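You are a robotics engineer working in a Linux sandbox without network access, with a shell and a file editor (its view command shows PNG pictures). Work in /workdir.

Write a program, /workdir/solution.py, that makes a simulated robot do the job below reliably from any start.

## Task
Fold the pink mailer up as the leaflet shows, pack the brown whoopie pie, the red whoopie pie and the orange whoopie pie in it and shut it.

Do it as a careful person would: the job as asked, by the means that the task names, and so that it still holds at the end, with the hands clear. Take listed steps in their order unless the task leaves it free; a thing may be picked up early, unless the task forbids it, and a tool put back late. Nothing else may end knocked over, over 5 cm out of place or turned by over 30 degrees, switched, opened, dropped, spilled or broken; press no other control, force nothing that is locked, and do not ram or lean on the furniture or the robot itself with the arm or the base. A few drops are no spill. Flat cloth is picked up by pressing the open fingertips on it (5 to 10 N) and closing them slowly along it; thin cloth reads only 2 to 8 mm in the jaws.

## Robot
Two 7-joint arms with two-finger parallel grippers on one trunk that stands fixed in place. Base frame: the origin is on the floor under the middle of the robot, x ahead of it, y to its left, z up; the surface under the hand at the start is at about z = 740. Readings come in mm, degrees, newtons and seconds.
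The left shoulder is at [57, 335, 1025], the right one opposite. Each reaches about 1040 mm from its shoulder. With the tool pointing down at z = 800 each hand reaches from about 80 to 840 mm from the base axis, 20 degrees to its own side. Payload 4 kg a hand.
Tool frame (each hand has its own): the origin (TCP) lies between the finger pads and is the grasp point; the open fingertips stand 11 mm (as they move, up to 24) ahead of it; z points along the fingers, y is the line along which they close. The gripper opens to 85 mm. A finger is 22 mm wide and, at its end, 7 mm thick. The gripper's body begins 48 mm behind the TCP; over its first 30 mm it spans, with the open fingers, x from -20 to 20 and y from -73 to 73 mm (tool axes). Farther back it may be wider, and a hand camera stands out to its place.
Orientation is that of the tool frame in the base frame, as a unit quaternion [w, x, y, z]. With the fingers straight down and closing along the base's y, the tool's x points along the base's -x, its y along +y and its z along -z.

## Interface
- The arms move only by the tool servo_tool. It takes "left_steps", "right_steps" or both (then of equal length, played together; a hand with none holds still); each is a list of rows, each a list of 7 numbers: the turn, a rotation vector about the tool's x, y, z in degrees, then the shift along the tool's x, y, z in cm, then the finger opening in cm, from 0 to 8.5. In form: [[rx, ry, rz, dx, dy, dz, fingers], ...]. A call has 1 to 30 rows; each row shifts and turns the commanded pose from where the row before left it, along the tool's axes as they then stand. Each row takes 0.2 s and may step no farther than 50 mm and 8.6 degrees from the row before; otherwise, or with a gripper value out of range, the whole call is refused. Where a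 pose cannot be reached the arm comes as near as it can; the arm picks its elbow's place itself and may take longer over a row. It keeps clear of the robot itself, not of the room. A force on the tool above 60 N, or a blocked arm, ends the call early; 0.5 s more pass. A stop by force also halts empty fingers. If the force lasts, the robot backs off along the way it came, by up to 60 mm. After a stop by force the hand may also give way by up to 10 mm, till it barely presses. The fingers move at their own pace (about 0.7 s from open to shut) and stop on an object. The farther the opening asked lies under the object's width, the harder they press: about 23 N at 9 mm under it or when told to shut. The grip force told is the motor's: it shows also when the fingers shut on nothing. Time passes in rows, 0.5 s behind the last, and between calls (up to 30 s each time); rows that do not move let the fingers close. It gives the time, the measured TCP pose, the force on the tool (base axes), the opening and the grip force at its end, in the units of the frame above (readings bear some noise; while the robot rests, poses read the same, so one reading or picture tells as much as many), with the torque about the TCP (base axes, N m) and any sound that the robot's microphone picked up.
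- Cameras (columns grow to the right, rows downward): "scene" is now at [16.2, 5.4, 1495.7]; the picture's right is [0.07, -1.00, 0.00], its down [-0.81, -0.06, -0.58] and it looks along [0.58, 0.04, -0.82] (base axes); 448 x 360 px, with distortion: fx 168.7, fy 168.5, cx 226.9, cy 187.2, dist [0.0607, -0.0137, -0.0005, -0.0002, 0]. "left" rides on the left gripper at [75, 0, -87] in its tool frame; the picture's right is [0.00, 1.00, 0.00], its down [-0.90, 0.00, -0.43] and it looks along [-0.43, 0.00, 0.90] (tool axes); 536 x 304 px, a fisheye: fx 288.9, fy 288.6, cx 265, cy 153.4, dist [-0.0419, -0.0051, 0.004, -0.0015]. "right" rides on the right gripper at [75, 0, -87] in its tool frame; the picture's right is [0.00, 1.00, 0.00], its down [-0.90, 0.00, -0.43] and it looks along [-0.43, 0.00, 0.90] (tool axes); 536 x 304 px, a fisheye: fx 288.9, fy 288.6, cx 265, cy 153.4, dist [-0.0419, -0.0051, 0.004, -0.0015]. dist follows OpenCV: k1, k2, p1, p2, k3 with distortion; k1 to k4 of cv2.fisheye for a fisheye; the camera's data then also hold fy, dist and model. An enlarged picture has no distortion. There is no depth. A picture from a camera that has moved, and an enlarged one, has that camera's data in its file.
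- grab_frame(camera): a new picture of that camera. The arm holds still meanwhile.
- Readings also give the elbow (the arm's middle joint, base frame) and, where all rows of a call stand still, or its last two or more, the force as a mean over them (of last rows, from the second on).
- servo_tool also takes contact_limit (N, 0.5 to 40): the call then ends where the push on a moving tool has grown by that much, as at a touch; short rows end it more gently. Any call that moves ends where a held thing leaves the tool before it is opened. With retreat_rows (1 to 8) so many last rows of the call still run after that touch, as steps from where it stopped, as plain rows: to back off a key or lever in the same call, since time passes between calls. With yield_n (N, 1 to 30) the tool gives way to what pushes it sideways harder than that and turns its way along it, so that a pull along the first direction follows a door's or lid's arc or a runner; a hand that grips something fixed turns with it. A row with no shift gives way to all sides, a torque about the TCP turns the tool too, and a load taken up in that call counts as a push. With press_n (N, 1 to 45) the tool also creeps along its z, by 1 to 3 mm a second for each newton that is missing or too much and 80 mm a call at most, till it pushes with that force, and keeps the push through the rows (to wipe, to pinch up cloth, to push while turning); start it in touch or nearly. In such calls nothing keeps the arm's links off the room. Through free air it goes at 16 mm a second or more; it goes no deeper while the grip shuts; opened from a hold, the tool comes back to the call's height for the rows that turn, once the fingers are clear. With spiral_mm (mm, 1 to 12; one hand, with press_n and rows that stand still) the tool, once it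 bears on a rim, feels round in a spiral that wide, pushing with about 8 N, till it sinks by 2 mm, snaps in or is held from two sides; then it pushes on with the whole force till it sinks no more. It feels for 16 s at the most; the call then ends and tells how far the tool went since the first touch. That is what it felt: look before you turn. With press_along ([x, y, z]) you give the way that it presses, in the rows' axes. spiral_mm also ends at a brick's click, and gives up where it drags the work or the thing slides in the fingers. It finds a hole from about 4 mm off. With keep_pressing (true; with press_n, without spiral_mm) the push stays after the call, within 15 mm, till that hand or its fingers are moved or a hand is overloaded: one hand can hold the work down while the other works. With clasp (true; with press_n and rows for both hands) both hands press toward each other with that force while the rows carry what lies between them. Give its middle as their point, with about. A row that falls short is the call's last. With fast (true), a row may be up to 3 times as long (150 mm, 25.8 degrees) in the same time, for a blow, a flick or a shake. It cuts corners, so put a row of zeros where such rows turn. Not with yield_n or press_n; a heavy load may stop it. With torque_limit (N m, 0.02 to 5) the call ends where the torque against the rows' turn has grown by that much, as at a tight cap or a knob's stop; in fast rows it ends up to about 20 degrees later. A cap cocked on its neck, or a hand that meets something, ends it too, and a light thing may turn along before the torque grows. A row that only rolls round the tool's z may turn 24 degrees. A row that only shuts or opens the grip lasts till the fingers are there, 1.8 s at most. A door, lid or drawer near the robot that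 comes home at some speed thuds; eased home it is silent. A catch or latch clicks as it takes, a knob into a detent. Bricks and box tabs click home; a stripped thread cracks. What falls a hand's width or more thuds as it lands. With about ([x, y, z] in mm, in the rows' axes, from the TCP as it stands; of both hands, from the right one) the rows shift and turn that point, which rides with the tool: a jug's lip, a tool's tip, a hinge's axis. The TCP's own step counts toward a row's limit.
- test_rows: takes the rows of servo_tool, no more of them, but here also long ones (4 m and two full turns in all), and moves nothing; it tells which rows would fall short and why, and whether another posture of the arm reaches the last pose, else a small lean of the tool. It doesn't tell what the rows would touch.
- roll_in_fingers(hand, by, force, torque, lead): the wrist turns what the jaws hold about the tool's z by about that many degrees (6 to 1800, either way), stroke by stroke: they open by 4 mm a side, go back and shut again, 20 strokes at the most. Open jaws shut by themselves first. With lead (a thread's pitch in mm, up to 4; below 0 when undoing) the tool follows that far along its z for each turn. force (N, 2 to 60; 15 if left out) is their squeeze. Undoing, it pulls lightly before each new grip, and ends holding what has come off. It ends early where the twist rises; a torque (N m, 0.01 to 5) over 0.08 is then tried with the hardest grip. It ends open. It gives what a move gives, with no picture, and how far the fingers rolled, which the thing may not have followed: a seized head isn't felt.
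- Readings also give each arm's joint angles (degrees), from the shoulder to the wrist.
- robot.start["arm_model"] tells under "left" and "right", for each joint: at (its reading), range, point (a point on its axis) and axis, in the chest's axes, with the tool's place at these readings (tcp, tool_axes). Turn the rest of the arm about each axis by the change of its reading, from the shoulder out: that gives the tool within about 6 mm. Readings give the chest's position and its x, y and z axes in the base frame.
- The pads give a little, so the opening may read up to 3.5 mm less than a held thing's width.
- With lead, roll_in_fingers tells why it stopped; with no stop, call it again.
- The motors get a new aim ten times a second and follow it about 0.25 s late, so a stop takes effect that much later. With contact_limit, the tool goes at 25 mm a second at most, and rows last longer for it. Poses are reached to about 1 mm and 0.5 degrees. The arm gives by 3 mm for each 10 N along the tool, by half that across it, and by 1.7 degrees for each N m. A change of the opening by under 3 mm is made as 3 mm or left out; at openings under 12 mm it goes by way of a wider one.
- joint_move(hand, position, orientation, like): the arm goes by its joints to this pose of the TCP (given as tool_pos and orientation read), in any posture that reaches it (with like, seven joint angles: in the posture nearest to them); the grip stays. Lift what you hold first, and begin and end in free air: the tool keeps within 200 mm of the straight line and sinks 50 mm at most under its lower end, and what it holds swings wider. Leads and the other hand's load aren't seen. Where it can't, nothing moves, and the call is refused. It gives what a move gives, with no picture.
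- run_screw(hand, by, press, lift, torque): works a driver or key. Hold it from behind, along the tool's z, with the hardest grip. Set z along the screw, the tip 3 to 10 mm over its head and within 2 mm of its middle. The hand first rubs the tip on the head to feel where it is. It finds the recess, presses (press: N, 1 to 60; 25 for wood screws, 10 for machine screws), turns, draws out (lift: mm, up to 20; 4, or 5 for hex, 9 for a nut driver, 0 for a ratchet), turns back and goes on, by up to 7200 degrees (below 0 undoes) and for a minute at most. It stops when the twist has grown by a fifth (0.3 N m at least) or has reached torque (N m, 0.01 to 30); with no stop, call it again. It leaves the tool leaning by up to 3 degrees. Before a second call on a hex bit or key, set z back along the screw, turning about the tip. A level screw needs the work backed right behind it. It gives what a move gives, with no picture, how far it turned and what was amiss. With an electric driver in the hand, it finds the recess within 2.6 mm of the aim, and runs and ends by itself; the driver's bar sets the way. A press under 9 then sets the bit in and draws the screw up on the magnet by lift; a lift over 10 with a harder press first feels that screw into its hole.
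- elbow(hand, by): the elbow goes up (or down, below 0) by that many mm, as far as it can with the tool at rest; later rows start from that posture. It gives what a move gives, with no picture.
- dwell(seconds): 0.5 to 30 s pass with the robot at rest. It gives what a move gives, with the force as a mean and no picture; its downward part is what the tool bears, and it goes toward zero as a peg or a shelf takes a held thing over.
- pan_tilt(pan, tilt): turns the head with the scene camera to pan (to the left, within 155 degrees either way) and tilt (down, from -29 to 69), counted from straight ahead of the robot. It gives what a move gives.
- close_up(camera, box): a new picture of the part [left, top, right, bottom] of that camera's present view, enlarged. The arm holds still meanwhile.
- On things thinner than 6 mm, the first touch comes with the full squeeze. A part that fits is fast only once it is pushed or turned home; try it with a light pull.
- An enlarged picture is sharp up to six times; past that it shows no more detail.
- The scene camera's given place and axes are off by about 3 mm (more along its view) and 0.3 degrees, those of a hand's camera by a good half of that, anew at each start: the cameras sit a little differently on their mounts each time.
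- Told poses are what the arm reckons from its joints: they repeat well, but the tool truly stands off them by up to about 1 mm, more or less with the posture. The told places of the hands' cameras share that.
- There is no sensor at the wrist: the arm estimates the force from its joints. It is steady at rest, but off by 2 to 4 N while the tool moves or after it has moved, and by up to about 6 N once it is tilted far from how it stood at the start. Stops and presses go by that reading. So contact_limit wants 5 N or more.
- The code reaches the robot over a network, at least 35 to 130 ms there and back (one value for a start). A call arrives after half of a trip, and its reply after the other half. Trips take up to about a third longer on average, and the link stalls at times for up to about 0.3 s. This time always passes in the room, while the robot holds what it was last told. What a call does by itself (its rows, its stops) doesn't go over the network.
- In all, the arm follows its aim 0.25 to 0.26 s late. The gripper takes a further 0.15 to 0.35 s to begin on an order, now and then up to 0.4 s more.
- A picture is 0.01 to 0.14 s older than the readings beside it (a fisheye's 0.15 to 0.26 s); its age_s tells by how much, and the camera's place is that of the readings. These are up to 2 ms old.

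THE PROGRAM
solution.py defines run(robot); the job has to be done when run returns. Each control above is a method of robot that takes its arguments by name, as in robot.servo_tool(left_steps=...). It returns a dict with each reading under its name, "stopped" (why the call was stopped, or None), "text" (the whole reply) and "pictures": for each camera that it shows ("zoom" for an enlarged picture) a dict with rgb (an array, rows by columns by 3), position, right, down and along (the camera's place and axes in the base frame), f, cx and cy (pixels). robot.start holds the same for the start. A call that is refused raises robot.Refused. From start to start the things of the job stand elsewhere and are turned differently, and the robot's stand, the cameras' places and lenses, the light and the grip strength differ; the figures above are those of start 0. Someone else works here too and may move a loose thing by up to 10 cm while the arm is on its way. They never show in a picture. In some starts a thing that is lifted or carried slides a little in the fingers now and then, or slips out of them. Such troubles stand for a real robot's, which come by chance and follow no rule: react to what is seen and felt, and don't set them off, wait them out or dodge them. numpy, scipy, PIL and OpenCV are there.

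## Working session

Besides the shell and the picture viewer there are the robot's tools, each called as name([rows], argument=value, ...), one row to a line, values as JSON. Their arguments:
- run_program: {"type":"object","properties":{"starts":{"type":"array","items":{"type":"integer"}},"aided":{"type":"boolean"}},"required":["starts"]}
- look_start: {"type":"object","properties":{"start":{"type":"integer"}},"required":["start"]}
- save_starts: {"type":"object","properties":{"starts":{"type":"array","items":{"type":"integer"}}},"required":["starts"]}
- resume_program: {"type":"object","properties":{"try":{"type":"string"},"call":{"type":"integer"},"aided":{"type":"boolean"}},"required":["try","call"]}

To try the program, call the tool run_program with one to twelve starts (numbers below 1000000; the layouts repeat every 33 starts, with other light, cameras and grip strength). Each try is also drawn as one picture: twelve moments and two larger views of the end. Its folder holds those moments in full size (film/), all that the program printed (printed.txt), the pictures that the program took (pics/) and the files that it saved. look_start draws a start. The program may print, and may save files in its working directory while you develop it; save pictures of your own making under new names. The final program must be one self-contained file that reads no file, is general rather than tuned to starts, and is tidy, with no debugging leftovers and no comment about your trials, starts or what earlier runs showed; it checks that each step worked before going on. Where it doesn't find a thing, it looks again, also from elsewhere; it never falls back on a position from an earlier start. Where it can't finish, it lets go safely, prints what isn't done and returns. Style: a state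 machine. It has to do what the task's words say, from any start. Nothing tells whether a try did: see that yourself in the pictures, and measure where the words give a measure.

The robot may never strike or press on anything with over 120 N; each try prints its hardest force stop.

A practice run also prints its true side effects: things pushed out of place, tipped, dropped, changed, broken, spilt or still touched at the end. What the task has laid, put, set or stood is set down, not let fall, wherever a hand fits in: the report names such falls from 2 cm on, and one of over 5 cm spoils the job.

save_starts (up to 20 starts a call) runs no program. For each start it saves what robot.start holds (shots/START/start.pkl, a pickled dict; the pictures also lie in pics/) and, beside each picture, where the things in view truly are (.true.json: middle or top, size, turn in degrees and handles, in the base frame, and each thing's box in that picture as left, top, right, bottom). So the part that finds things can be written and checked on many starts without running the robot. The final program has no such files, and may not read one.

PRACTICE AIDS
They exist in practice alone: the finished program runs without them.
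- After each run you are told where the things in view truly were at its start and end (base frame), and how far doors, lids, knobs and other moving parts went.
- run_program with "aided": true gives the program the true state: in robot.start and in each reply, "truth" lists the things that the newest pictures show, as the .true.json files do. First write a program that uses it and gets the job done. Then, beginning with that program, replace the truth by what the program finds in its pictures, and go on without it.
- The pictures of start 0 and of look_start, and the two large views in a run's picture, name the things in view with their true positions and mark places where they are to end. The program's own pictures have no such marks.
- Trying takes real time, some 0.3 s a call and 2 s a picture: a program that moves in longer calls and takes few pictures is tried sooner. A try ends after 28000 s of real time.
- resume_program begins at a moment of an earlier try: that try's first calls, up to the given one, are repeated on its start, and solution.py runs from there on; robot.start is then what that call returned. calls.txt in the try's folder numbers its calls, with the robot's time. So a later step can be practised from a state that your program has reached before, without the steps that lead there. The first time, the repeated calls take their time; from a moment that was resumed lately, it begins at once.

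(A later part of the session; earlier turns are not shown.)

```bash
cd /workdir; ls; ls dev
```

```text
__pycache__
dev
pics
runs
shots
solution.py
start0
view
clear.py
e1.py
e10.py
e11.py
e2.py
e3.py
e4.py
e5.py
e6.py
e7.py
e8.py
e9.py
geo.py
handview.py
kin.py
lib0.py
lib1.py
log.sh
m.py
mk.sh
mont.py
rect.py
s1.py
tables.py
```

```bash
cd /workdir; cat dev/lib1.py
```

```text
import numpy as np, json, time
from scipy.spatial.transform import Rotation as Rot
np.set_printoptions(precision=1,suppress=True,linewidth=200)
def quat(R):
    x,y,z,w=Rot.from_matrix(R).as_quat(); return [w,x,y,z]
def mat(q): return Rot.from_quat([q[1],q[2],q[3],q[0]]).as_matrix()
def rx(a): return Rot.from_euler('x',a,degrees=True).as_matrix()
def ry(a): return Rot.from_euler('y',a,degrees=True).as_matrix()
def rz(a): return Rot.from_euler('z',a,degrees=True).as_matrix()
def sin(a): return np.sin(np.radians(a))
def cos(a): return np.cos(np.radians(a))
def V(*a): return np.array(a,float)
DOWN=np.array([[-1.,0,0],[0,1,0],[0,0,-1]])
D0=rz(90)@DOWN
def tip(w): return np.sqrt(57.5**2-(w/2-5.7)**2)-33.2
H=('left','right')
def swing(l): return Rot.from_rotvec([-l[1],l[0],0],degrees=True).as_matrix()
def frame(q):
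    R=swing(q[3:5])@rz(q[5])@np.diag([1.,-1,-1]); return q[:3]-R[:,2]*tip(q[6]),R
SG={'left':-1,'right':1}
OTH={'left':'right','right':'left'}
_log=open('log.txt','w')
def print(*a):
    _log.write(' '.join(str(x) for x in a)+'\n'); _log.flush()
class Short(Exception): pass
def run(robot):
    try: main(B(robot))
    except Short: print('ABORT')
SHORT={'front wall':'F','back wall':'B','lid':'Lid','right outer wall':'Ro','right wall top':'Rt','right inner wall':'Ri','left outer wall':'Lo','left wall top':'Lt','left inner wall':'Li','right front ear':'Rfe','right back ear':'Rbe','left front ear':'Lfe','left back ear':'Lbe','right lid wing':'Rw','left lid wing':'Lw','tuck flap':'Tuck'}
class B:
    def __init__(s,robot):
        s.r=robot; s.cmd={}; s.T={}; s.n=0; s.take(robot.start)
        if not hasattr(s,'last'): s.take(robot.dwell(seconds=0.5)); s.n+=1
        for h in H: s.sync(h)
        s.set((450,-100),-90)
    def take(s,r):
        if 'left_tool_pos' in r: s.last=r
        for t in r.get('truth') or []: s.T[t['name'].replace('pink mailer','').strip() or 'box']=t
        s.seen=[t['name'].replace('pink mailer','').strip() or 'box' for t in r.get('truth') or []]
        return r
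    def pos(s,h): return np.array(s.last[h+'_tool_pos'],float)
    def rot(s,h): return mat(s.last[h+'_orientation'])
    def sync(s,h):
        R=s.rot(h); back=-R[:,2]; n=np.hypot(*back[:2])+1e-12
        lean=back[:2]/n*np.degrees(np.arctan2(n,back[2]))
        x=swing(lean).T@R[:,0]; psi=np.degrees(np.arctan2(x[1],x[0]))
        ref=s.cmd[h][5] if h in s.cmd else -SG[h]*(-s.last[h+'_joint angles'][6]-35)
        psi+=360*round((ref-psi)/360)
        w=s.cmd[h][6] if h in s.cmd else (min(85,s.last[h+'_width']) if s.last[h+'_width']>3 else 0)
        s.cmd[h]=V(*(s.pos(h)+R[:,2]*tip(w)),*lean,psi,w)
    def box(s):
        t=s.T['box']; ys=[]
        for k in ('front wall','back wall','left outer wall','right outer wall','lid'):
            if k in s.seen:
                a=s.T[k]['axis']; ys.append((np.degrees(np.arctan2(a[1],a[0]))-t['yaw']+45)%90-45)
        s.set(t['centre'],t['yaw']+(np.clip(np.mean(ys),-.5,.5) if ys else 0))
    def set(s,c,yaw): s.c=np.array([c[0],c[1],740.]); s.Rb=rz(yaw); s.yaw=yaw
    def W(s,p): return s.c+s.Rb@np.array(p,float)
    def L(s,p): return s.Rb.T@(np.array(p,float)-s.c)
    def tip(s,h): return s.L(s.pos(h)+s.rot(h)[:,2]*tip(s.last[h+'_width']))
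    def F(s,h): return s.Rb.T@s.last[h+'_contact_force']
    def go(s,step=45,turn=8,tag=None,free=False,**kw):
        ways={h:list(kw.pop(h)) for h in H if h in kw}
        m=max(len(w) for w in ways.values()); rows={h:[] for h in ways}; cur={h:s.cmd[h] for h in ways}
        for k in range(m):
            seg={h:ways[h][min(k,len(ways[h])-1)] for h in ways}
            n=1
            for h in ways:
                d=seg[h]-cur[h]; ang=np.hypot(*d[3:5])+abs(d[5])
                n=int(max(n,np.ceil(np.linalg.norm(d[:3])/step-1e-6),np.ceil(ang/turn-1e-6)))
            for h in ways:
                p,R=frame(cur[h])
                for i in range(1,n+1):
                    q=cur[h]+(seg[h]-cur[h])*i/n; p2,R2=frame(q)
                    rows[h].append([float(x) for x in (*Rot.from_matrix(R.T@R2).as_rotvec(degrees=True),*(R.T@(p2-p)/10),q[6]/10)])
                    p,R=p2,R2
                cur[h]=seg[h]
        n=len(rows[h])
        for i in range(0,n,30):
            r=s.take(s.r.servo_tool(**{h+'_steps':rows[h][i:i+30] for h in rows},**kw)); s.n+=1
            extra=[l for l in r['text'].split('\n') if not l.startswith(('left_','right_','t:','chest','head pan','left joints allow','right joints allow','stops so far'))]
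            if extra and not (r['stopped'] and 'contact_limit' in kw): print('   TEXT',extra)
            if any('reach' in l for l in extra): print(r['left_joint angles'],r['right_joint angles']); raise Short()
            if r['stopped']: break
        for h in rows:
            s.cmd[h]=cur[h]
            err=s.Rb.T@(s.pos(h)-frame(s.cmd[h])[0])
            if r['stopped'] or 'press_n' in kw or free: s.sync(h)
            if tag is not None: print(s.n,tag,h[0],'t%.0f'%r['t'],'tip',s.tip(h),'err',err,'F',s.F(h),'w',r[h+'_width'],r[h+'_grip_force'],'q7',r[h+'_joint angles'][6],(r['stopped'] or '')[:30])
        return r
    def P(s,h,p,lean=(0,0),spin=0,w=0):
        psi=s.yaw-90-SG[h]*spin
        lo=-215 if h=='left' else -145
        return V(*s.W(p),*(s.Rb[:2,:2]@lean),(psi-lo)%360+lo,w)
    def up(s,h,dz,w=None):
        q=s.cmd[h]+[0,0,dz,0,0,0,0]
        if w is not None: q[6]=w
        return q
    def look(s,cam='scene',box=None):
        r=s.r.grab_frame(camera=cam) if box is None else s.r.close_up(camera=cam,box=box)
        s.take(r); s.n+=1
        return r
    def zoom(s,p,half=170):
        c=s.scene if hasattr(s,'scene') else s.look()['pictures']['scene']; s.scene=c
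        d=s.W(p)-c['position']; z=d@c['along']; u=c['cx']+c['f']*(d@c['right'])/z; v=c['cy']+c['f']*(d@c['down'])/z; k=c['f']*half/z
        return s.look(box=[int(u-k),int(v-.8*k),int(u+k),int(v+.8*k)])
    def see(s,tag='',p=(0,20,30),half=230):
        s.zoom(p,half); t=s.T['box']
        print(s.n,'   ',tag,'box',t['centre'] if 'box' in s.seen else '?',t['yaw'],t['tilt'],' '.join('%s=%.0f'%(SHORT.get(k,k),v['now']) for k,v in sorted(s.T.items()) if 'now' in v and abs(v['now'])>0.5 and k in s.seen))
    def wait(s,t): s.take(s.r.dwell(seconds=t)); s.n+=1
    def down(s,h): return list(s.rot(h).T@[0,0,-1.])
    def hold(s,h,p,lean,spin=0,N=25,w=0,high=90):
        s.go(**{h:[s.P(h,[*p,high],lean,spin,w)]},free=True)
        s.go(**{h:[s.P(h,[*p,18],lean,spin,w)]})
        s.go(**{h:[s.P(h,[*p,-5],lean,spin,w)]},contact_limit=6,step=4)
        s.go(**{h:[s.cmd[h]]*6},press_n=N,keep_pressing=True,press_along=s.down(h),tag='hold')
    def joints(s): print('   q',s.last['left_joint angles'],s.last['right_joint angles'])
    def support(s,h,n,lean,spin,w=0):
        R=s.Rb.T@frame(s.P(h,[0,0,0],lean,spin,w))[1]; m=R.T@n
        return max(11*abs(m[0])+(w/2+6.5)*abs(m[1]),7.5*abs(m[0])+(w/2+13)*abs(m[1])-5*m[2])
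    def touch(s,h,p,n,lean,spin,w=0):
        return s.P(h,V(*p)-V(*n)*s.support(h,V(*n),lean,spin,w),lean,spin,w)
    def test(s,h,way):
        p,R=frame(s.cmd[h]); rows=[]; cur=s.cmd[h]
        for g in way:
            n=int(np.ceil((np.hypot(*(g-cur)[3:5])+abs(g[5]-cur[5]))/60+1e-6))
            for i in range(1,n+1):
                q=cur+(g-cur)*i/n; p2,R2=frame(q)
                rows.append([float(x) for x in (*Rot.from_matrix(R.T@R2).as_rotvec(degrees=True),*(R.T@(p2-p)/10),q[6]/10)]); p,R=p2,R2
            cur=g
        s.n+=1
        return s.r.test_rows(**{h+'_steps':rows})['text']
    def Q(s,h,p,back,x,w=0):
        back=s.Rb@back/np.linalg.norm(back); n=np.hypot(*back[:2])+1e-12
        lean=back[:2]/n*np.degrees(np.arctan2(n,back[2])); x=swing(lean).T@s.Rb@x
        lo=-215 if h=='left' else -145
        return V(*s.W(p),*lean,(np.degrees(np.arctan2(x[1],x[0]))-lo)%360+lo,w)
```

```bash
cd /workdir; cat dev/s1.py; cat dev/m.py; cat dev/mk.sh
```

```text
R,L='right','left'
def cage(b,turn,goal,diag):
    b.look(); b.box(); c0=b.c.copy(); y0=b.yaw
    def at(m,z): return {h:[b.P(h,[SG[h]*(154+m),SG[h]*diag*(64+m),z],(0,0),180)] for h in H}
    b.go(**at(12,70),free=True); b.go(**at(12,10))
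    b.go(**at(12,0),step=4)
    b.go(**at(1,0),step=4,tag='in')
    way={h:[] for h in H}; n=int(max(abs(turn)/4,np.linalg.norm(V(*goal,740)-c0)/12,1))
    for k in range(1,n+1):
        b.set(c0+(V(*goal,740)-c0)*k/n,y0+turn*k/n)
        for h in H: way[h]+=at(1,0)[h]
    b.go(**way,tag='moved')
    b.go(**{h:at(6,0)[h]+at(12,70)[h] for h in H},free=True)
    b.see('want %s %.1f'%(goal,y0+turn)); b.box()
def preload(b,h,at,N):
    b.go(**{h:[at(9,45)]},free=True); b.go(**{h:[at(9,8)]}); b.go(**{h:[at(9,-1.8),at(5,-1.8)]},step=4)
    n=at(1,0)[:3]-at(0,0)[:3]; f0=b.last[h+'_contact_force']@n; d=5
    while d>-20:
        f=b.last[h+'_contact_force']@n
        if f>N-.7: break
        d-=np.clip((N-f)/1.4,1,4); b.go(**{h:[at(d,-1.8)]},step=2)
    print('preload',h,'d %.1f f0 %.1f f %.1f'%(d,f0,f),b.tip(h))
    return d
def wall(b,h,s,X,th,r,lean,spin):
    n=V(0,-s*sin(th),cos(th))
    return b.touch(h,V(X,s*(51.5+r*cos(th)),1.5+r*sin(th))-1.5*n,n,lean,spin)
def wall_angle(b,h,s,lean,spin,th):
    t=b.tip(h); y=s*t[1]-51.5; z=t[2]-1.5
    return np.degrees(np.arctan2(z,y)+np.arcsin((1.5+b.support(h,V(0,-s*sin(th),cos(th)),lean,spin))/np.hypot(y,z)))
def overfold(b,h,s,X,lean,spin,out,goal=156):
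    th=goal
    b.go(**{h:[wall(b,h,s,X,a,47,lean,spin) for a in np.linspace(100,goal,6)]},step=10)
    for _ in range(6):
        a=wall_angle(b,h,s,lean,spin,goal); print('  overfold %.1f'%a,b.F(h))
        if a>goal-1 or np.linalg.norm(b.F(h))>40: break
        th+=min(6,(goal-a)*1.4); b.go(**{h:[wall(b,h,s,X,th,47,lean,spin)]},step=3)
    b.see('over'); b.wait(8)
    b.go(**{h:[wall(b,h,s,X,a,47,l,spin) for a,l in zip(np.linspace(goal,65,6),np.linspace(lean,out,6))]},step=15)
def back(b):
    ln=(78,0); sp=180; hl=(-20,-52)
    b.go(left=[b.P(L,[-30,-95,70],hl,90)],right=[b.P(R,[130,230,80],ln,sp)],free=True)
    b.go(left=[b.P(L,[-30,-95,14],hl,90)],right=[b.P(R,[115,222,48],ln,sp)])
    b.go(left=[b.P(L,[-30,-95,-12],hl,90)],step=3,tag='seesaw'); b.see(); b.joints()
    b.go(right=[b.P(R,[64,222,48],ln,sp)],step=15,tag='under')
    b.go(left=[b.P(L,[-30,-95,15],hl,90)],step=4)
    b.hold(L,(0,-18),hl,90,N=30,high=40); b.see('held'); b.box()
    def arc(th,r,X,ln,off): return b.P(R,[X,51.5+r*cos(th)+off*sin(th),1.5+r*sin(th)-off*cos(th)],ln,sp)
    b.go(right=[arc(th,r,X,l,12) for th,r,X,l in ((25,177,64,ln),(40,177,64,ln),(55,177,64,(70,5)),(70,170,60,(60,10)),(85,165,55,(50,20)),(92,120,35,(30,25)))],step=15); b.see('92')
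    b.go(right=[wall(b,R,1,0,90,47,(0,28),180)],step=15,tag='down'); b.see('down')
    overfold(b,R,1,0,(0,20),180,(15,35))
    b.go(left=[b.up(L,40)],right=[b.up(R,0)+[20,0,0,0,0,0,0]],free=True)
    b.go(right=[b.P(R,[200,100,120],(30,10),180),b.P(R,[200,15,120],(45,-5),0)],left=[b.P(L,[0,-130,80],(-18,-34),0)],free=True)
    b.see('free'); b.box()
def front(b,held=False):
    if not held: b.hold(R,(80,22),(45,-5),0,N=30,high=70)
    b.see('held'); b.box()
    X=45; l0=V(-18,-34); l1=V(-18,-18)
    b.go(left=[b.P(L,[X,-140,30],l0,0),b.P(L,[X,-122,-20],l0,0),b.P(L,[X,-109,-20],l0,0)],tag='below')
    b.go(left=[wall(b,L,-1,X,a,48,l0+(l1-l0)*np.clip((a-45)/45,0,1),0) for a in range(0,91,10)],step=6,tag='up'); b.see('90'); b.box()
    overfold(b,L,-1,X,l1,0,l1)
    b.go(left=[b.P(L,[X,-100,45],l1,0)],right=[b.up(R,90)],free=True); b.see('front done'); b.box()
def shove(b,d):
    b.go(left=[b.P(L,[0,-80,15],(0,0),0,85)],right=[b.P(R,[220,0,150],(30,0),0)])
    b.go(left=[b.P(L,[0,-66+d,15],(0,0),0,85)],step=8)
    b.go(left=[b.P(L,[0,-90+d,15],(0,0),0,85),b.P(L,[-100,-90+d,130],(-30,-15),0,0)],free=True)
    b.see('shoved',(0,20+d,30)); b.box()
def brace(b,o):
    g=SG[o]
    b.hold(o,(g*28,7),(g*11,-11),-40,N=25,high=110); b.see('held'); b.box()
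def ears(b,h):
    o=OTH[h]; g=SG[h]
    b.go(**{h:[b.P(h,[g*200,0,120],(g*50,0),90)]})
    brace(b,o)
    for s,ln,sp in ((-1,(g*50,0),90),(1,(g*50,-8),90)):
        def at(a):
            n=V(-g*sin(a),s*cos(a),0); r=np.interp(a,(100,140),(32,39))
            return b.touch(h,V(g*(100+r*cos(a)),s*(r*sin(a)-51.5),17)-1.5*n,n,ln,sp)
        b.go(**{h:[b.P(h,[g*205,-s*100,70],ln,sp),b.P(h,[g*180,-s*125,35],ln,sp),b.P(h,[g*135,-s*122,17],ln,sp)]},free=True)
        b.go(**{h:[b.P(h,[g*128,-s*95,17],ln,sp)]+[at(a) for a in (*range(-15,121,15),135,145,155)]},step=8,tag='ear'); b.see('over'); b.wait(6)
        b.go(**{h:[at(a) for a in (120,95,70)]+[b.P(h,[g*150,-s*20,25],ln,sp),b.P(h,[g*190,-s*20,70],ln,sp)]},step=15); b.see('rest')
def lift(b,h):
    g=SG[h]; E=121.4; see=lambda t:b.see(t,(g*120,0,30),150)
    def at(th,r,l=0): return b.P(h,[g*(103.3+r*cos(th)+1.5*sin(th)+11*cos(l)),np.interp(th,(20,50),(28,0)),r*sin(th)-.3-11*sin(l)],(g*l,0),90)
    b.go(**{h:[at(12,E+14)]},free=True)
    for last in (0,1):
        b.go(**{h:[at(3,E+8)]}); b.go(**{h:[at(0,E+5)]},step=3); b.go(**{h:[at(0,E-5)]},step=2,tag='pre')
        if not last: b.go(**{h:[at(7,E-5),at(7,E+12)]},step=3)
    b.go(**{h:[at(4,116),at(9,116,20),at(15,114,38),at(22,106,45)]},step=3,turn=4,tag='lift'); see('22')
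    b.go(**{h:[at(30,95,45),at(40,85,45),at(55,66,45)]},step=6,tag='lift'); see('55')
    b.go(**{h:[at(70,52,45),at(80,48,45),at(90,48,45)]},step=6,tag='lift'); see('90')
    b.wait(5)
    def over(f):
        n=V(-g*cos(f),0,-sin(f))
        return b.touch(h,V(g*(103.3-38*sin(f)),0,59.5+38*cos(f)+4*sin(f))-1.5*n,n,(g*np.interp(f,(0,60),(45,25)),0),90)
    b.go(**{h:[over(f) for f in range(0,46,15)]},step=6,tag='over'); see('45')
    b.go(**{h:[over(f) for f in range(55,86,10)]},step=6,tag='over'); see('85'); b.wait(6)
    b.go(**{h:[over(f) for f in range(70,-1,-20)]+[b.P(h,[g*215,0,80],(g*45,0),90)]},step=15); see('rest')
def roll(b,h):
    g=SG[h]; Y=3; see=lambda t:b.see(t,(g*90,0,30),130)
    def jaw(x,z,l,w,ly=None): return b.P(h,[g*(x-w/2*cos(l)),Y,z+w/2*sin(l)],(g*l,-12*(1-l/50)),0,w)
    b.go(**{h:[jaw(225,55,50,0),jaw(225,50,50,48)]},free=True)
    b.go(**{h:[jaw(200,36,50,48),jaw(160,38,50,48)]},step=10,tag='in'); see('in')
    b.go(**{h:[jaw(130,46,50,48),jaw(104.8,47,50,48)]},step=5,tag='up'); see('up')
    b.go(**{h:[jaw(104.8,46,22,45)]},turn=4,tag='turn'); see('turn')
    b.go(**{h:[jaw(104.8,46,0,42)]},turn=4,tag='turn'); see('flat')
    b.go(**{h:[jaw(104.8,33,0,39),jaw(104.8,22,0,33)]},step=3,tag='down'); see('down')
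    b.go(**{h:[jaw(104.8,20,0,w) for w in (29,25,21,17,17)]},tag='close'); see('close')
    b.go(**{h:[jaw(104.8,20,0,w) for w in (13,13,10,10)]+[b.P(h,[g*100,Y,20],(0,-12),0,0)]*4},tag='shut'); see('shut')
def seat(b,h):
    g=SG[h]; l=(0,-12)
    b.go(**{h:[b.up(h,0,22)]*2},tag='open'); b.see('open',(g*90,0,30),130)
    b.go(**{h:[b.P(h,[g*100,3,85],l,0,22),b.P(h,[g*98,3,85],l,0,0),b.P(h,[g*98,3,70],l,0,0)]})
    b.go(**{h:[b.P(h,[g*98,3,57],l,0,0)]},step=3,tag='press'); b.go(**{h:[b.up(h,40)]}); b.see('seated',(g*90,0,30),130)
def pack(b,name,X,Y,to=None):
    name+=' whoopie pie'; l=(0,-12); P=lambda x,y,z,w:b.P(L,[x,y,z],l,0,w)
    p=b.L(V(*b.T[name]['centre']))
    b.go(left=[P(p[0],p[1]-15,95,70)],free=True); b.look('left'); p=b.L(V(*b.T[name]['centre']))
    b.go(left=[P(p[0],p[1],55,70)]); b.go(left=[P(p[0],p[1],23,70)],step=12)
    b.go(left=[P(p[0],p[1],23,48)]*6,tag='grip')
    b.go(left=[P(p[0],p[1],40,48)],step=8,tag='lift')
    b.go(left=[P(p[0],p[1],90,48),P(-170,min(p[1],0),90,48),P(X,Y-15,90,48),P(X,Y,50,48)],step=30,tag='over')
    b.go(left=[P(X,Y,16.3,48)],step=7,tag='down')
    b.go(left=[P(X,Y,16.3,56)]*4); b.go(left=[P(X,Y-6,50,56)],step=12)
    if to:
        g=np.sign(to)
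        b.go(left=[P(0,Y-6,50,0),P(X-g*44,Y-6,50,0),P(X-g*44,Y,14,0)],step=15)
        b.go(left=[P(to-g*38.5,Y,14,0),P(to-g*44,Y,14,0)],step=6)
    b.go(left=[P(b.tip(L)[0],Y-18,95,0)],free=True); b.look('left'); print(name,b.L(b.T[name]['centre']),b.T[name]['tilt']); b.box()
EX=V(1,0,0)
def lidf(e): return V(0,52.5,59.7),V(0,-cos(e),sin(e)),V(0,-sin(e),-cos(e))
def rim(b,h,p,lean,spin,N=20,z=59.5):
    b.go(**{h:[b.P(h,[*p,z+35],lean,spin)]},free=True)
    b.go(**{h:[b.P(h,[*p,z+9],lean,spin)]})
    b.go(**{h:[b.P(h,[*p,z-8],lean,spin)]},contact_limit=6,step=4)
    b.go(**{h:[b.cmd[h]]*6},press_n=N,keep_pressing=True,press_along=b.down(h),tag='hold')
def wing(b,h,e=111):
    g=SG[h]; o,d,n=lidf(e); back=g*EX*sin(60)+d*cos(60); x=-g*EX*cos(60)+d*sin(60); see=lambda t:b.see(t,(g*80,60,100),130)
    def at(X,N,w): return b.Q(h,o+g*X*EX+50*d+(N-w/2)*n-11*x,back,x,w)
    def arc(a,r=42): return at(92+r*cos(a)+1.5*sin(a),r*sin(a)-1.5*cos(a)-6.5,np.interp(a,(50,90),(0,44)))
    b.go(**{h:[at(190,-35,0)+[0,0,30,0,0,0,0]]},free=True); b.go(**{h:[at(128,-30,0)]},step=20)
    b.go(**{h:[arc(a,np.interp(a,(0,60),(34,42))) for a in range(0,46,15)]},step=6,tag='45'); see('45')
    b.go(**{h:[arc(a) for a in range(55,91,7)]},step=4,tag='90'); see('90')
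    b.go(**{h:[at(76,35,40),at(56,28,32)]},step=4,tag='in'); see('in')
    b.go(**{h:[at(56,w-1.5,w) for w in (27,22,18,18,18,18)]},tag='pinch'); see('pinch'); b.wait(7)
    b.go(**{h:[at(56,30,36),at(80,35,44),at(135,35,44)]},step=8); b.go(**{h:[at(190,20,0)+[0,0,30,0,0,0,0]]},free=True); see('rest')
def flap(b,X=10):
    see=lambda t:b.see(t,(0,60,110),150)
    def at(e,f,w,s=12):
        o,d,_=lidf(e); _,u,_=lidf(e-f); return b.Q(R,o+X*EX+99.3*d+s*u,u,-EX,w)
    b.go(right=[at(113,23,70,75)],free=True); b.go(right=[at(113,23,70)],step=15)
    b.go(right=[at(113,23,0)]*5,tag='pinch'); see('pinch')
    b.go(right=[at(113+30*k,23+95*k,0) for k in np.linspace(0,1,9)],turn=5,tag='bend'); see('bend'); b.wait(7)
    b.go(right=[at(143-32*k,118-48*k,0) for k in np.linspace(0,1,5)],turn=5,tag='back')
    b.go(right=[at(111,70,40)]*3); b.go(right=[at(111,70,40,75)],step=15,free=True); see('rest')
def curl(b,X=25,e=111,f0=62):
    see=lambda t:b.see(t,(0,60,110),150)
    o,d,n=lidf(e); c=o+X*EX+99.3*d; ax=lidf(100); u,m=ax[1],ax[2]
    def at(f,r,w):
        _,t,k=lidf(e-f); return b.Q(R,c+r*t-1.5*k-w/2*m,u,-EX,w)
    def dn(s,w,ee=100):
        o,d,n=lidf(ee); return b.Q(R,o+X*EX+(99.3-s)*d+(w/2-2)*n,d,-EX,w)
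    b.go(right=[at(f0-25,70,46)],free=True); b.go(right=[at(f0-15,42,46)],step=15)
    b.go(right=[at(f,42,46) for f in range(f0,101,10)],step=5,tag='90'); see('90')
    b.go(right=[dn(15,44),dn(38,34)],step=5,tag='in'); see('in')
    b.go(right=[dn(38,w) for w in (28,22,16,12,12,12)],tag='12'); see('12')
    b.go(right=[dn(38,w) for w in (6,6,6,6,6,6)],tag='6'); see('6'); b.wait(5)
def corner(b,X,e,f,su,sl):
    o,d,n=lidf(e); _,t,k=lidf(e-f); c=o+X*EX+99.3*d
    U=c-su*d-1.5*n; D=c+sl*t-1.5*k; y=U-D; w=np.linalg.norm(y)
    return b.Q(R,(U+D)/2,np.cross(EX,y/w),-EX,w),U
def shut(b,X=25):
    see=lambda t:b.see(t,(0,0,80),150)
    b.go(left=[b.up(L,40),b.P(L,[-200,-50,150],(-20,-5),0)],free=True)
    b.go(right=[corner(b,X,e,175,38,38)[0] for e in range(95,49,-5)],turn=5,tag='50'); see('50')
    b.go(right=[corner(b,X,e,f,s,s)[0] for e,f,s in ((45,165,36),(40,152,33),(35,140,30))],step=4,tag='35'); see('35')
    b.go(right=[corner(b,X,e,f,s,s)[0] for e,f,s in ((30,128,27),(24,120,25))],step=4,tag='24'); see('24')
    def top(e,l,w):
        U=corner(b,X,e,120,25,25)[1]; return b.P(R,U-w/2*V(0,cos(l),sin(l)),(0,-l),90,w)
    b.go(right=[top(23,25,38),top(22,5,50)],turn=4,tag='turn'); see('turn')
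    for e in (12,6,3,0,-2,-4): b.go(right=[top(e,5,50)],step=4,tag='e%d'%e); see('press')
    b.go(right=[b.up(R,60)],step=10,free=True); see('off'); b.wait(10); see('later')
def lidf(e): return V(0,51,59.7),V(0,-cos(e),sin(e)),V(0,-sin(e),-cos(e))
def shut2(b,X=25):
    see=lambda t:b.see(t,(0,0,80),150)
    def top(e,u,gap=0):
        o,d,n=lidf(e); return b.touch(L,o-62*EX+u*d-(1.5+gap)*n,n,(-30,0),90)
    def guard(e,f,s,w,back=0,el=50):
        o,d,n=lidf(e); _,t,k=lidf(e-f); _,u,m=lidf(el)
        return b.Q(R,o+X*EX+99.3*d+s*t-1.5*k-w/2*m+back*u,u,-EX,w)
    b.go(left=[top(53,85,25)+[0,0,30,0,0,0,0]],free=True); b.go(left=[top(53,85,8)])
    b.go(left=[top(48,85),top(45,85)],right=[guard(48,168,37,14),guard(45,160,36,26)],step=3,tag='45'); see('45')
    way=((40,150,34,36),(34,140,31,40),(28,130,28,40))
    b.go(left=[top(e,85-(45-e)*.3) for e,*_ in way],right=[guard(*w) for w in way],step=4,tag='28'); see('28')
    b.go(left=[top(21,78)],right=[guard(21,125,25,40)],step=4,tag='21'); see('21')
    b.go(right=[guard(21,125,25,40,70)],step=12,free=True); see('away')
    for e in (12,6,3,0,-2,-4): b.go(left=[top(e,77)],step=3,tag='e%d'%e); see('press')
    b.go(left=[b.up(L,60)],step=10,free=True); see('off'); b.wait(10); see('later')
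def preset(b,X=10):
    see=lambda t:b.see(t,(0,0,80),150)
    def top(e,u,gap=0):
        o,d,n=lidf(e); l=(0,0); return b.touch(R,o+X*EX+u*d-(1.5+gap)*n,n,l,180)
    b.go(right=[top(111,88,22)+[0,0,50,0,0,0,0]],free=True); b.go(right=[top(111,88,20)])
    b.go(right=[top(e,np.interp(e,(50,110),(66,85))) for e in range(110,49,-10)],step=7,tag='50'); see('50')
    b.go(left=[b.up(L,8)],step=4); b.go(left=[b.up(L,10)+[0,80,0,0,0,0,0]],free=True); see('let')
    b.go(right=[top(e,64) for e in range(40,9,-10)],step=6,tag='10'); see('10'); b.wait(7)
    b.go(right=[top(e,64) for e in range(20,51,10)],step=8); b.go(right=[b.up(R,30)],free=True); see('rest'); b.box()
def tuck(b,e0=41,f0=62):
    see=lambda t:b.see(t,(0,0,80),150)
    def at(e,f,gap=0,s=27):
        o,d,_=lidf(e); _,t,k=lidf(e-f); return b.touch(L,o+99.3*d+s*t-(1.5+gap)*k,k,(0,-25),0)
    st=lambda y,z:b.P(R,[0,y,z],(0,12),180,85)
    b.go(right=[st(85,110)],left=[at(e0,f0,50)],free=True); b.go(right=[st(72,50)],left=[at(e0,f0,10)]); b.go(right=[st(62,50)],step=4,tag='stop')
    b.go(left=[at(e0+(35-e0)*k,f0+(108-f0)*k) for k in np.linspace(0,1,6)],step=5,tag='108'); see('108')
    b.go(left=[at(30,112),at(20,110)],step=5,tag='in'); see('in')
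    b.go(left=[at(20,110,25)],step=5,free=True); see('let')
    def top(e,u,gap=0):
        o,d,n=lidf(e); return b.touch(L,o+u*d-(1.5+gap)*n,n,(-10,-5),0)
    b.go(left=[b.up(L,60),top(22,85,15)],right=[st(85,50),st(100,130)],free=True)
    for e in (10,3,0,-2): b.go(left=[top(e,85)],step=4,tag='e%d'%e); see('press')
    b.wait(6)
    b.go(left=[b.up(L,20)],step=4,free=True); b.go(left=[b.up(L,60)+[0,150,0,0,0,0,0]]); see('off'); b.wait(20); see('later')
def main(b):
    b.look(); b.box(); print(b.c,b.yaw)
    b.go(right=[b.up(R,30),b.P(R,[60,110,220],(0,0),180)],left=[b.up(L,30)],free=True)
    rim(b,L,(-56,-51.5),(-55,0),90,N=25,z=68); b.see(); b.box()
    preset(b); tuck(b)
#!/bin/bash
cd /workdir; cat dev/lib1.py dev/s1.py dev/m.py > solution.py; python3 -m py_compile solution.py
```

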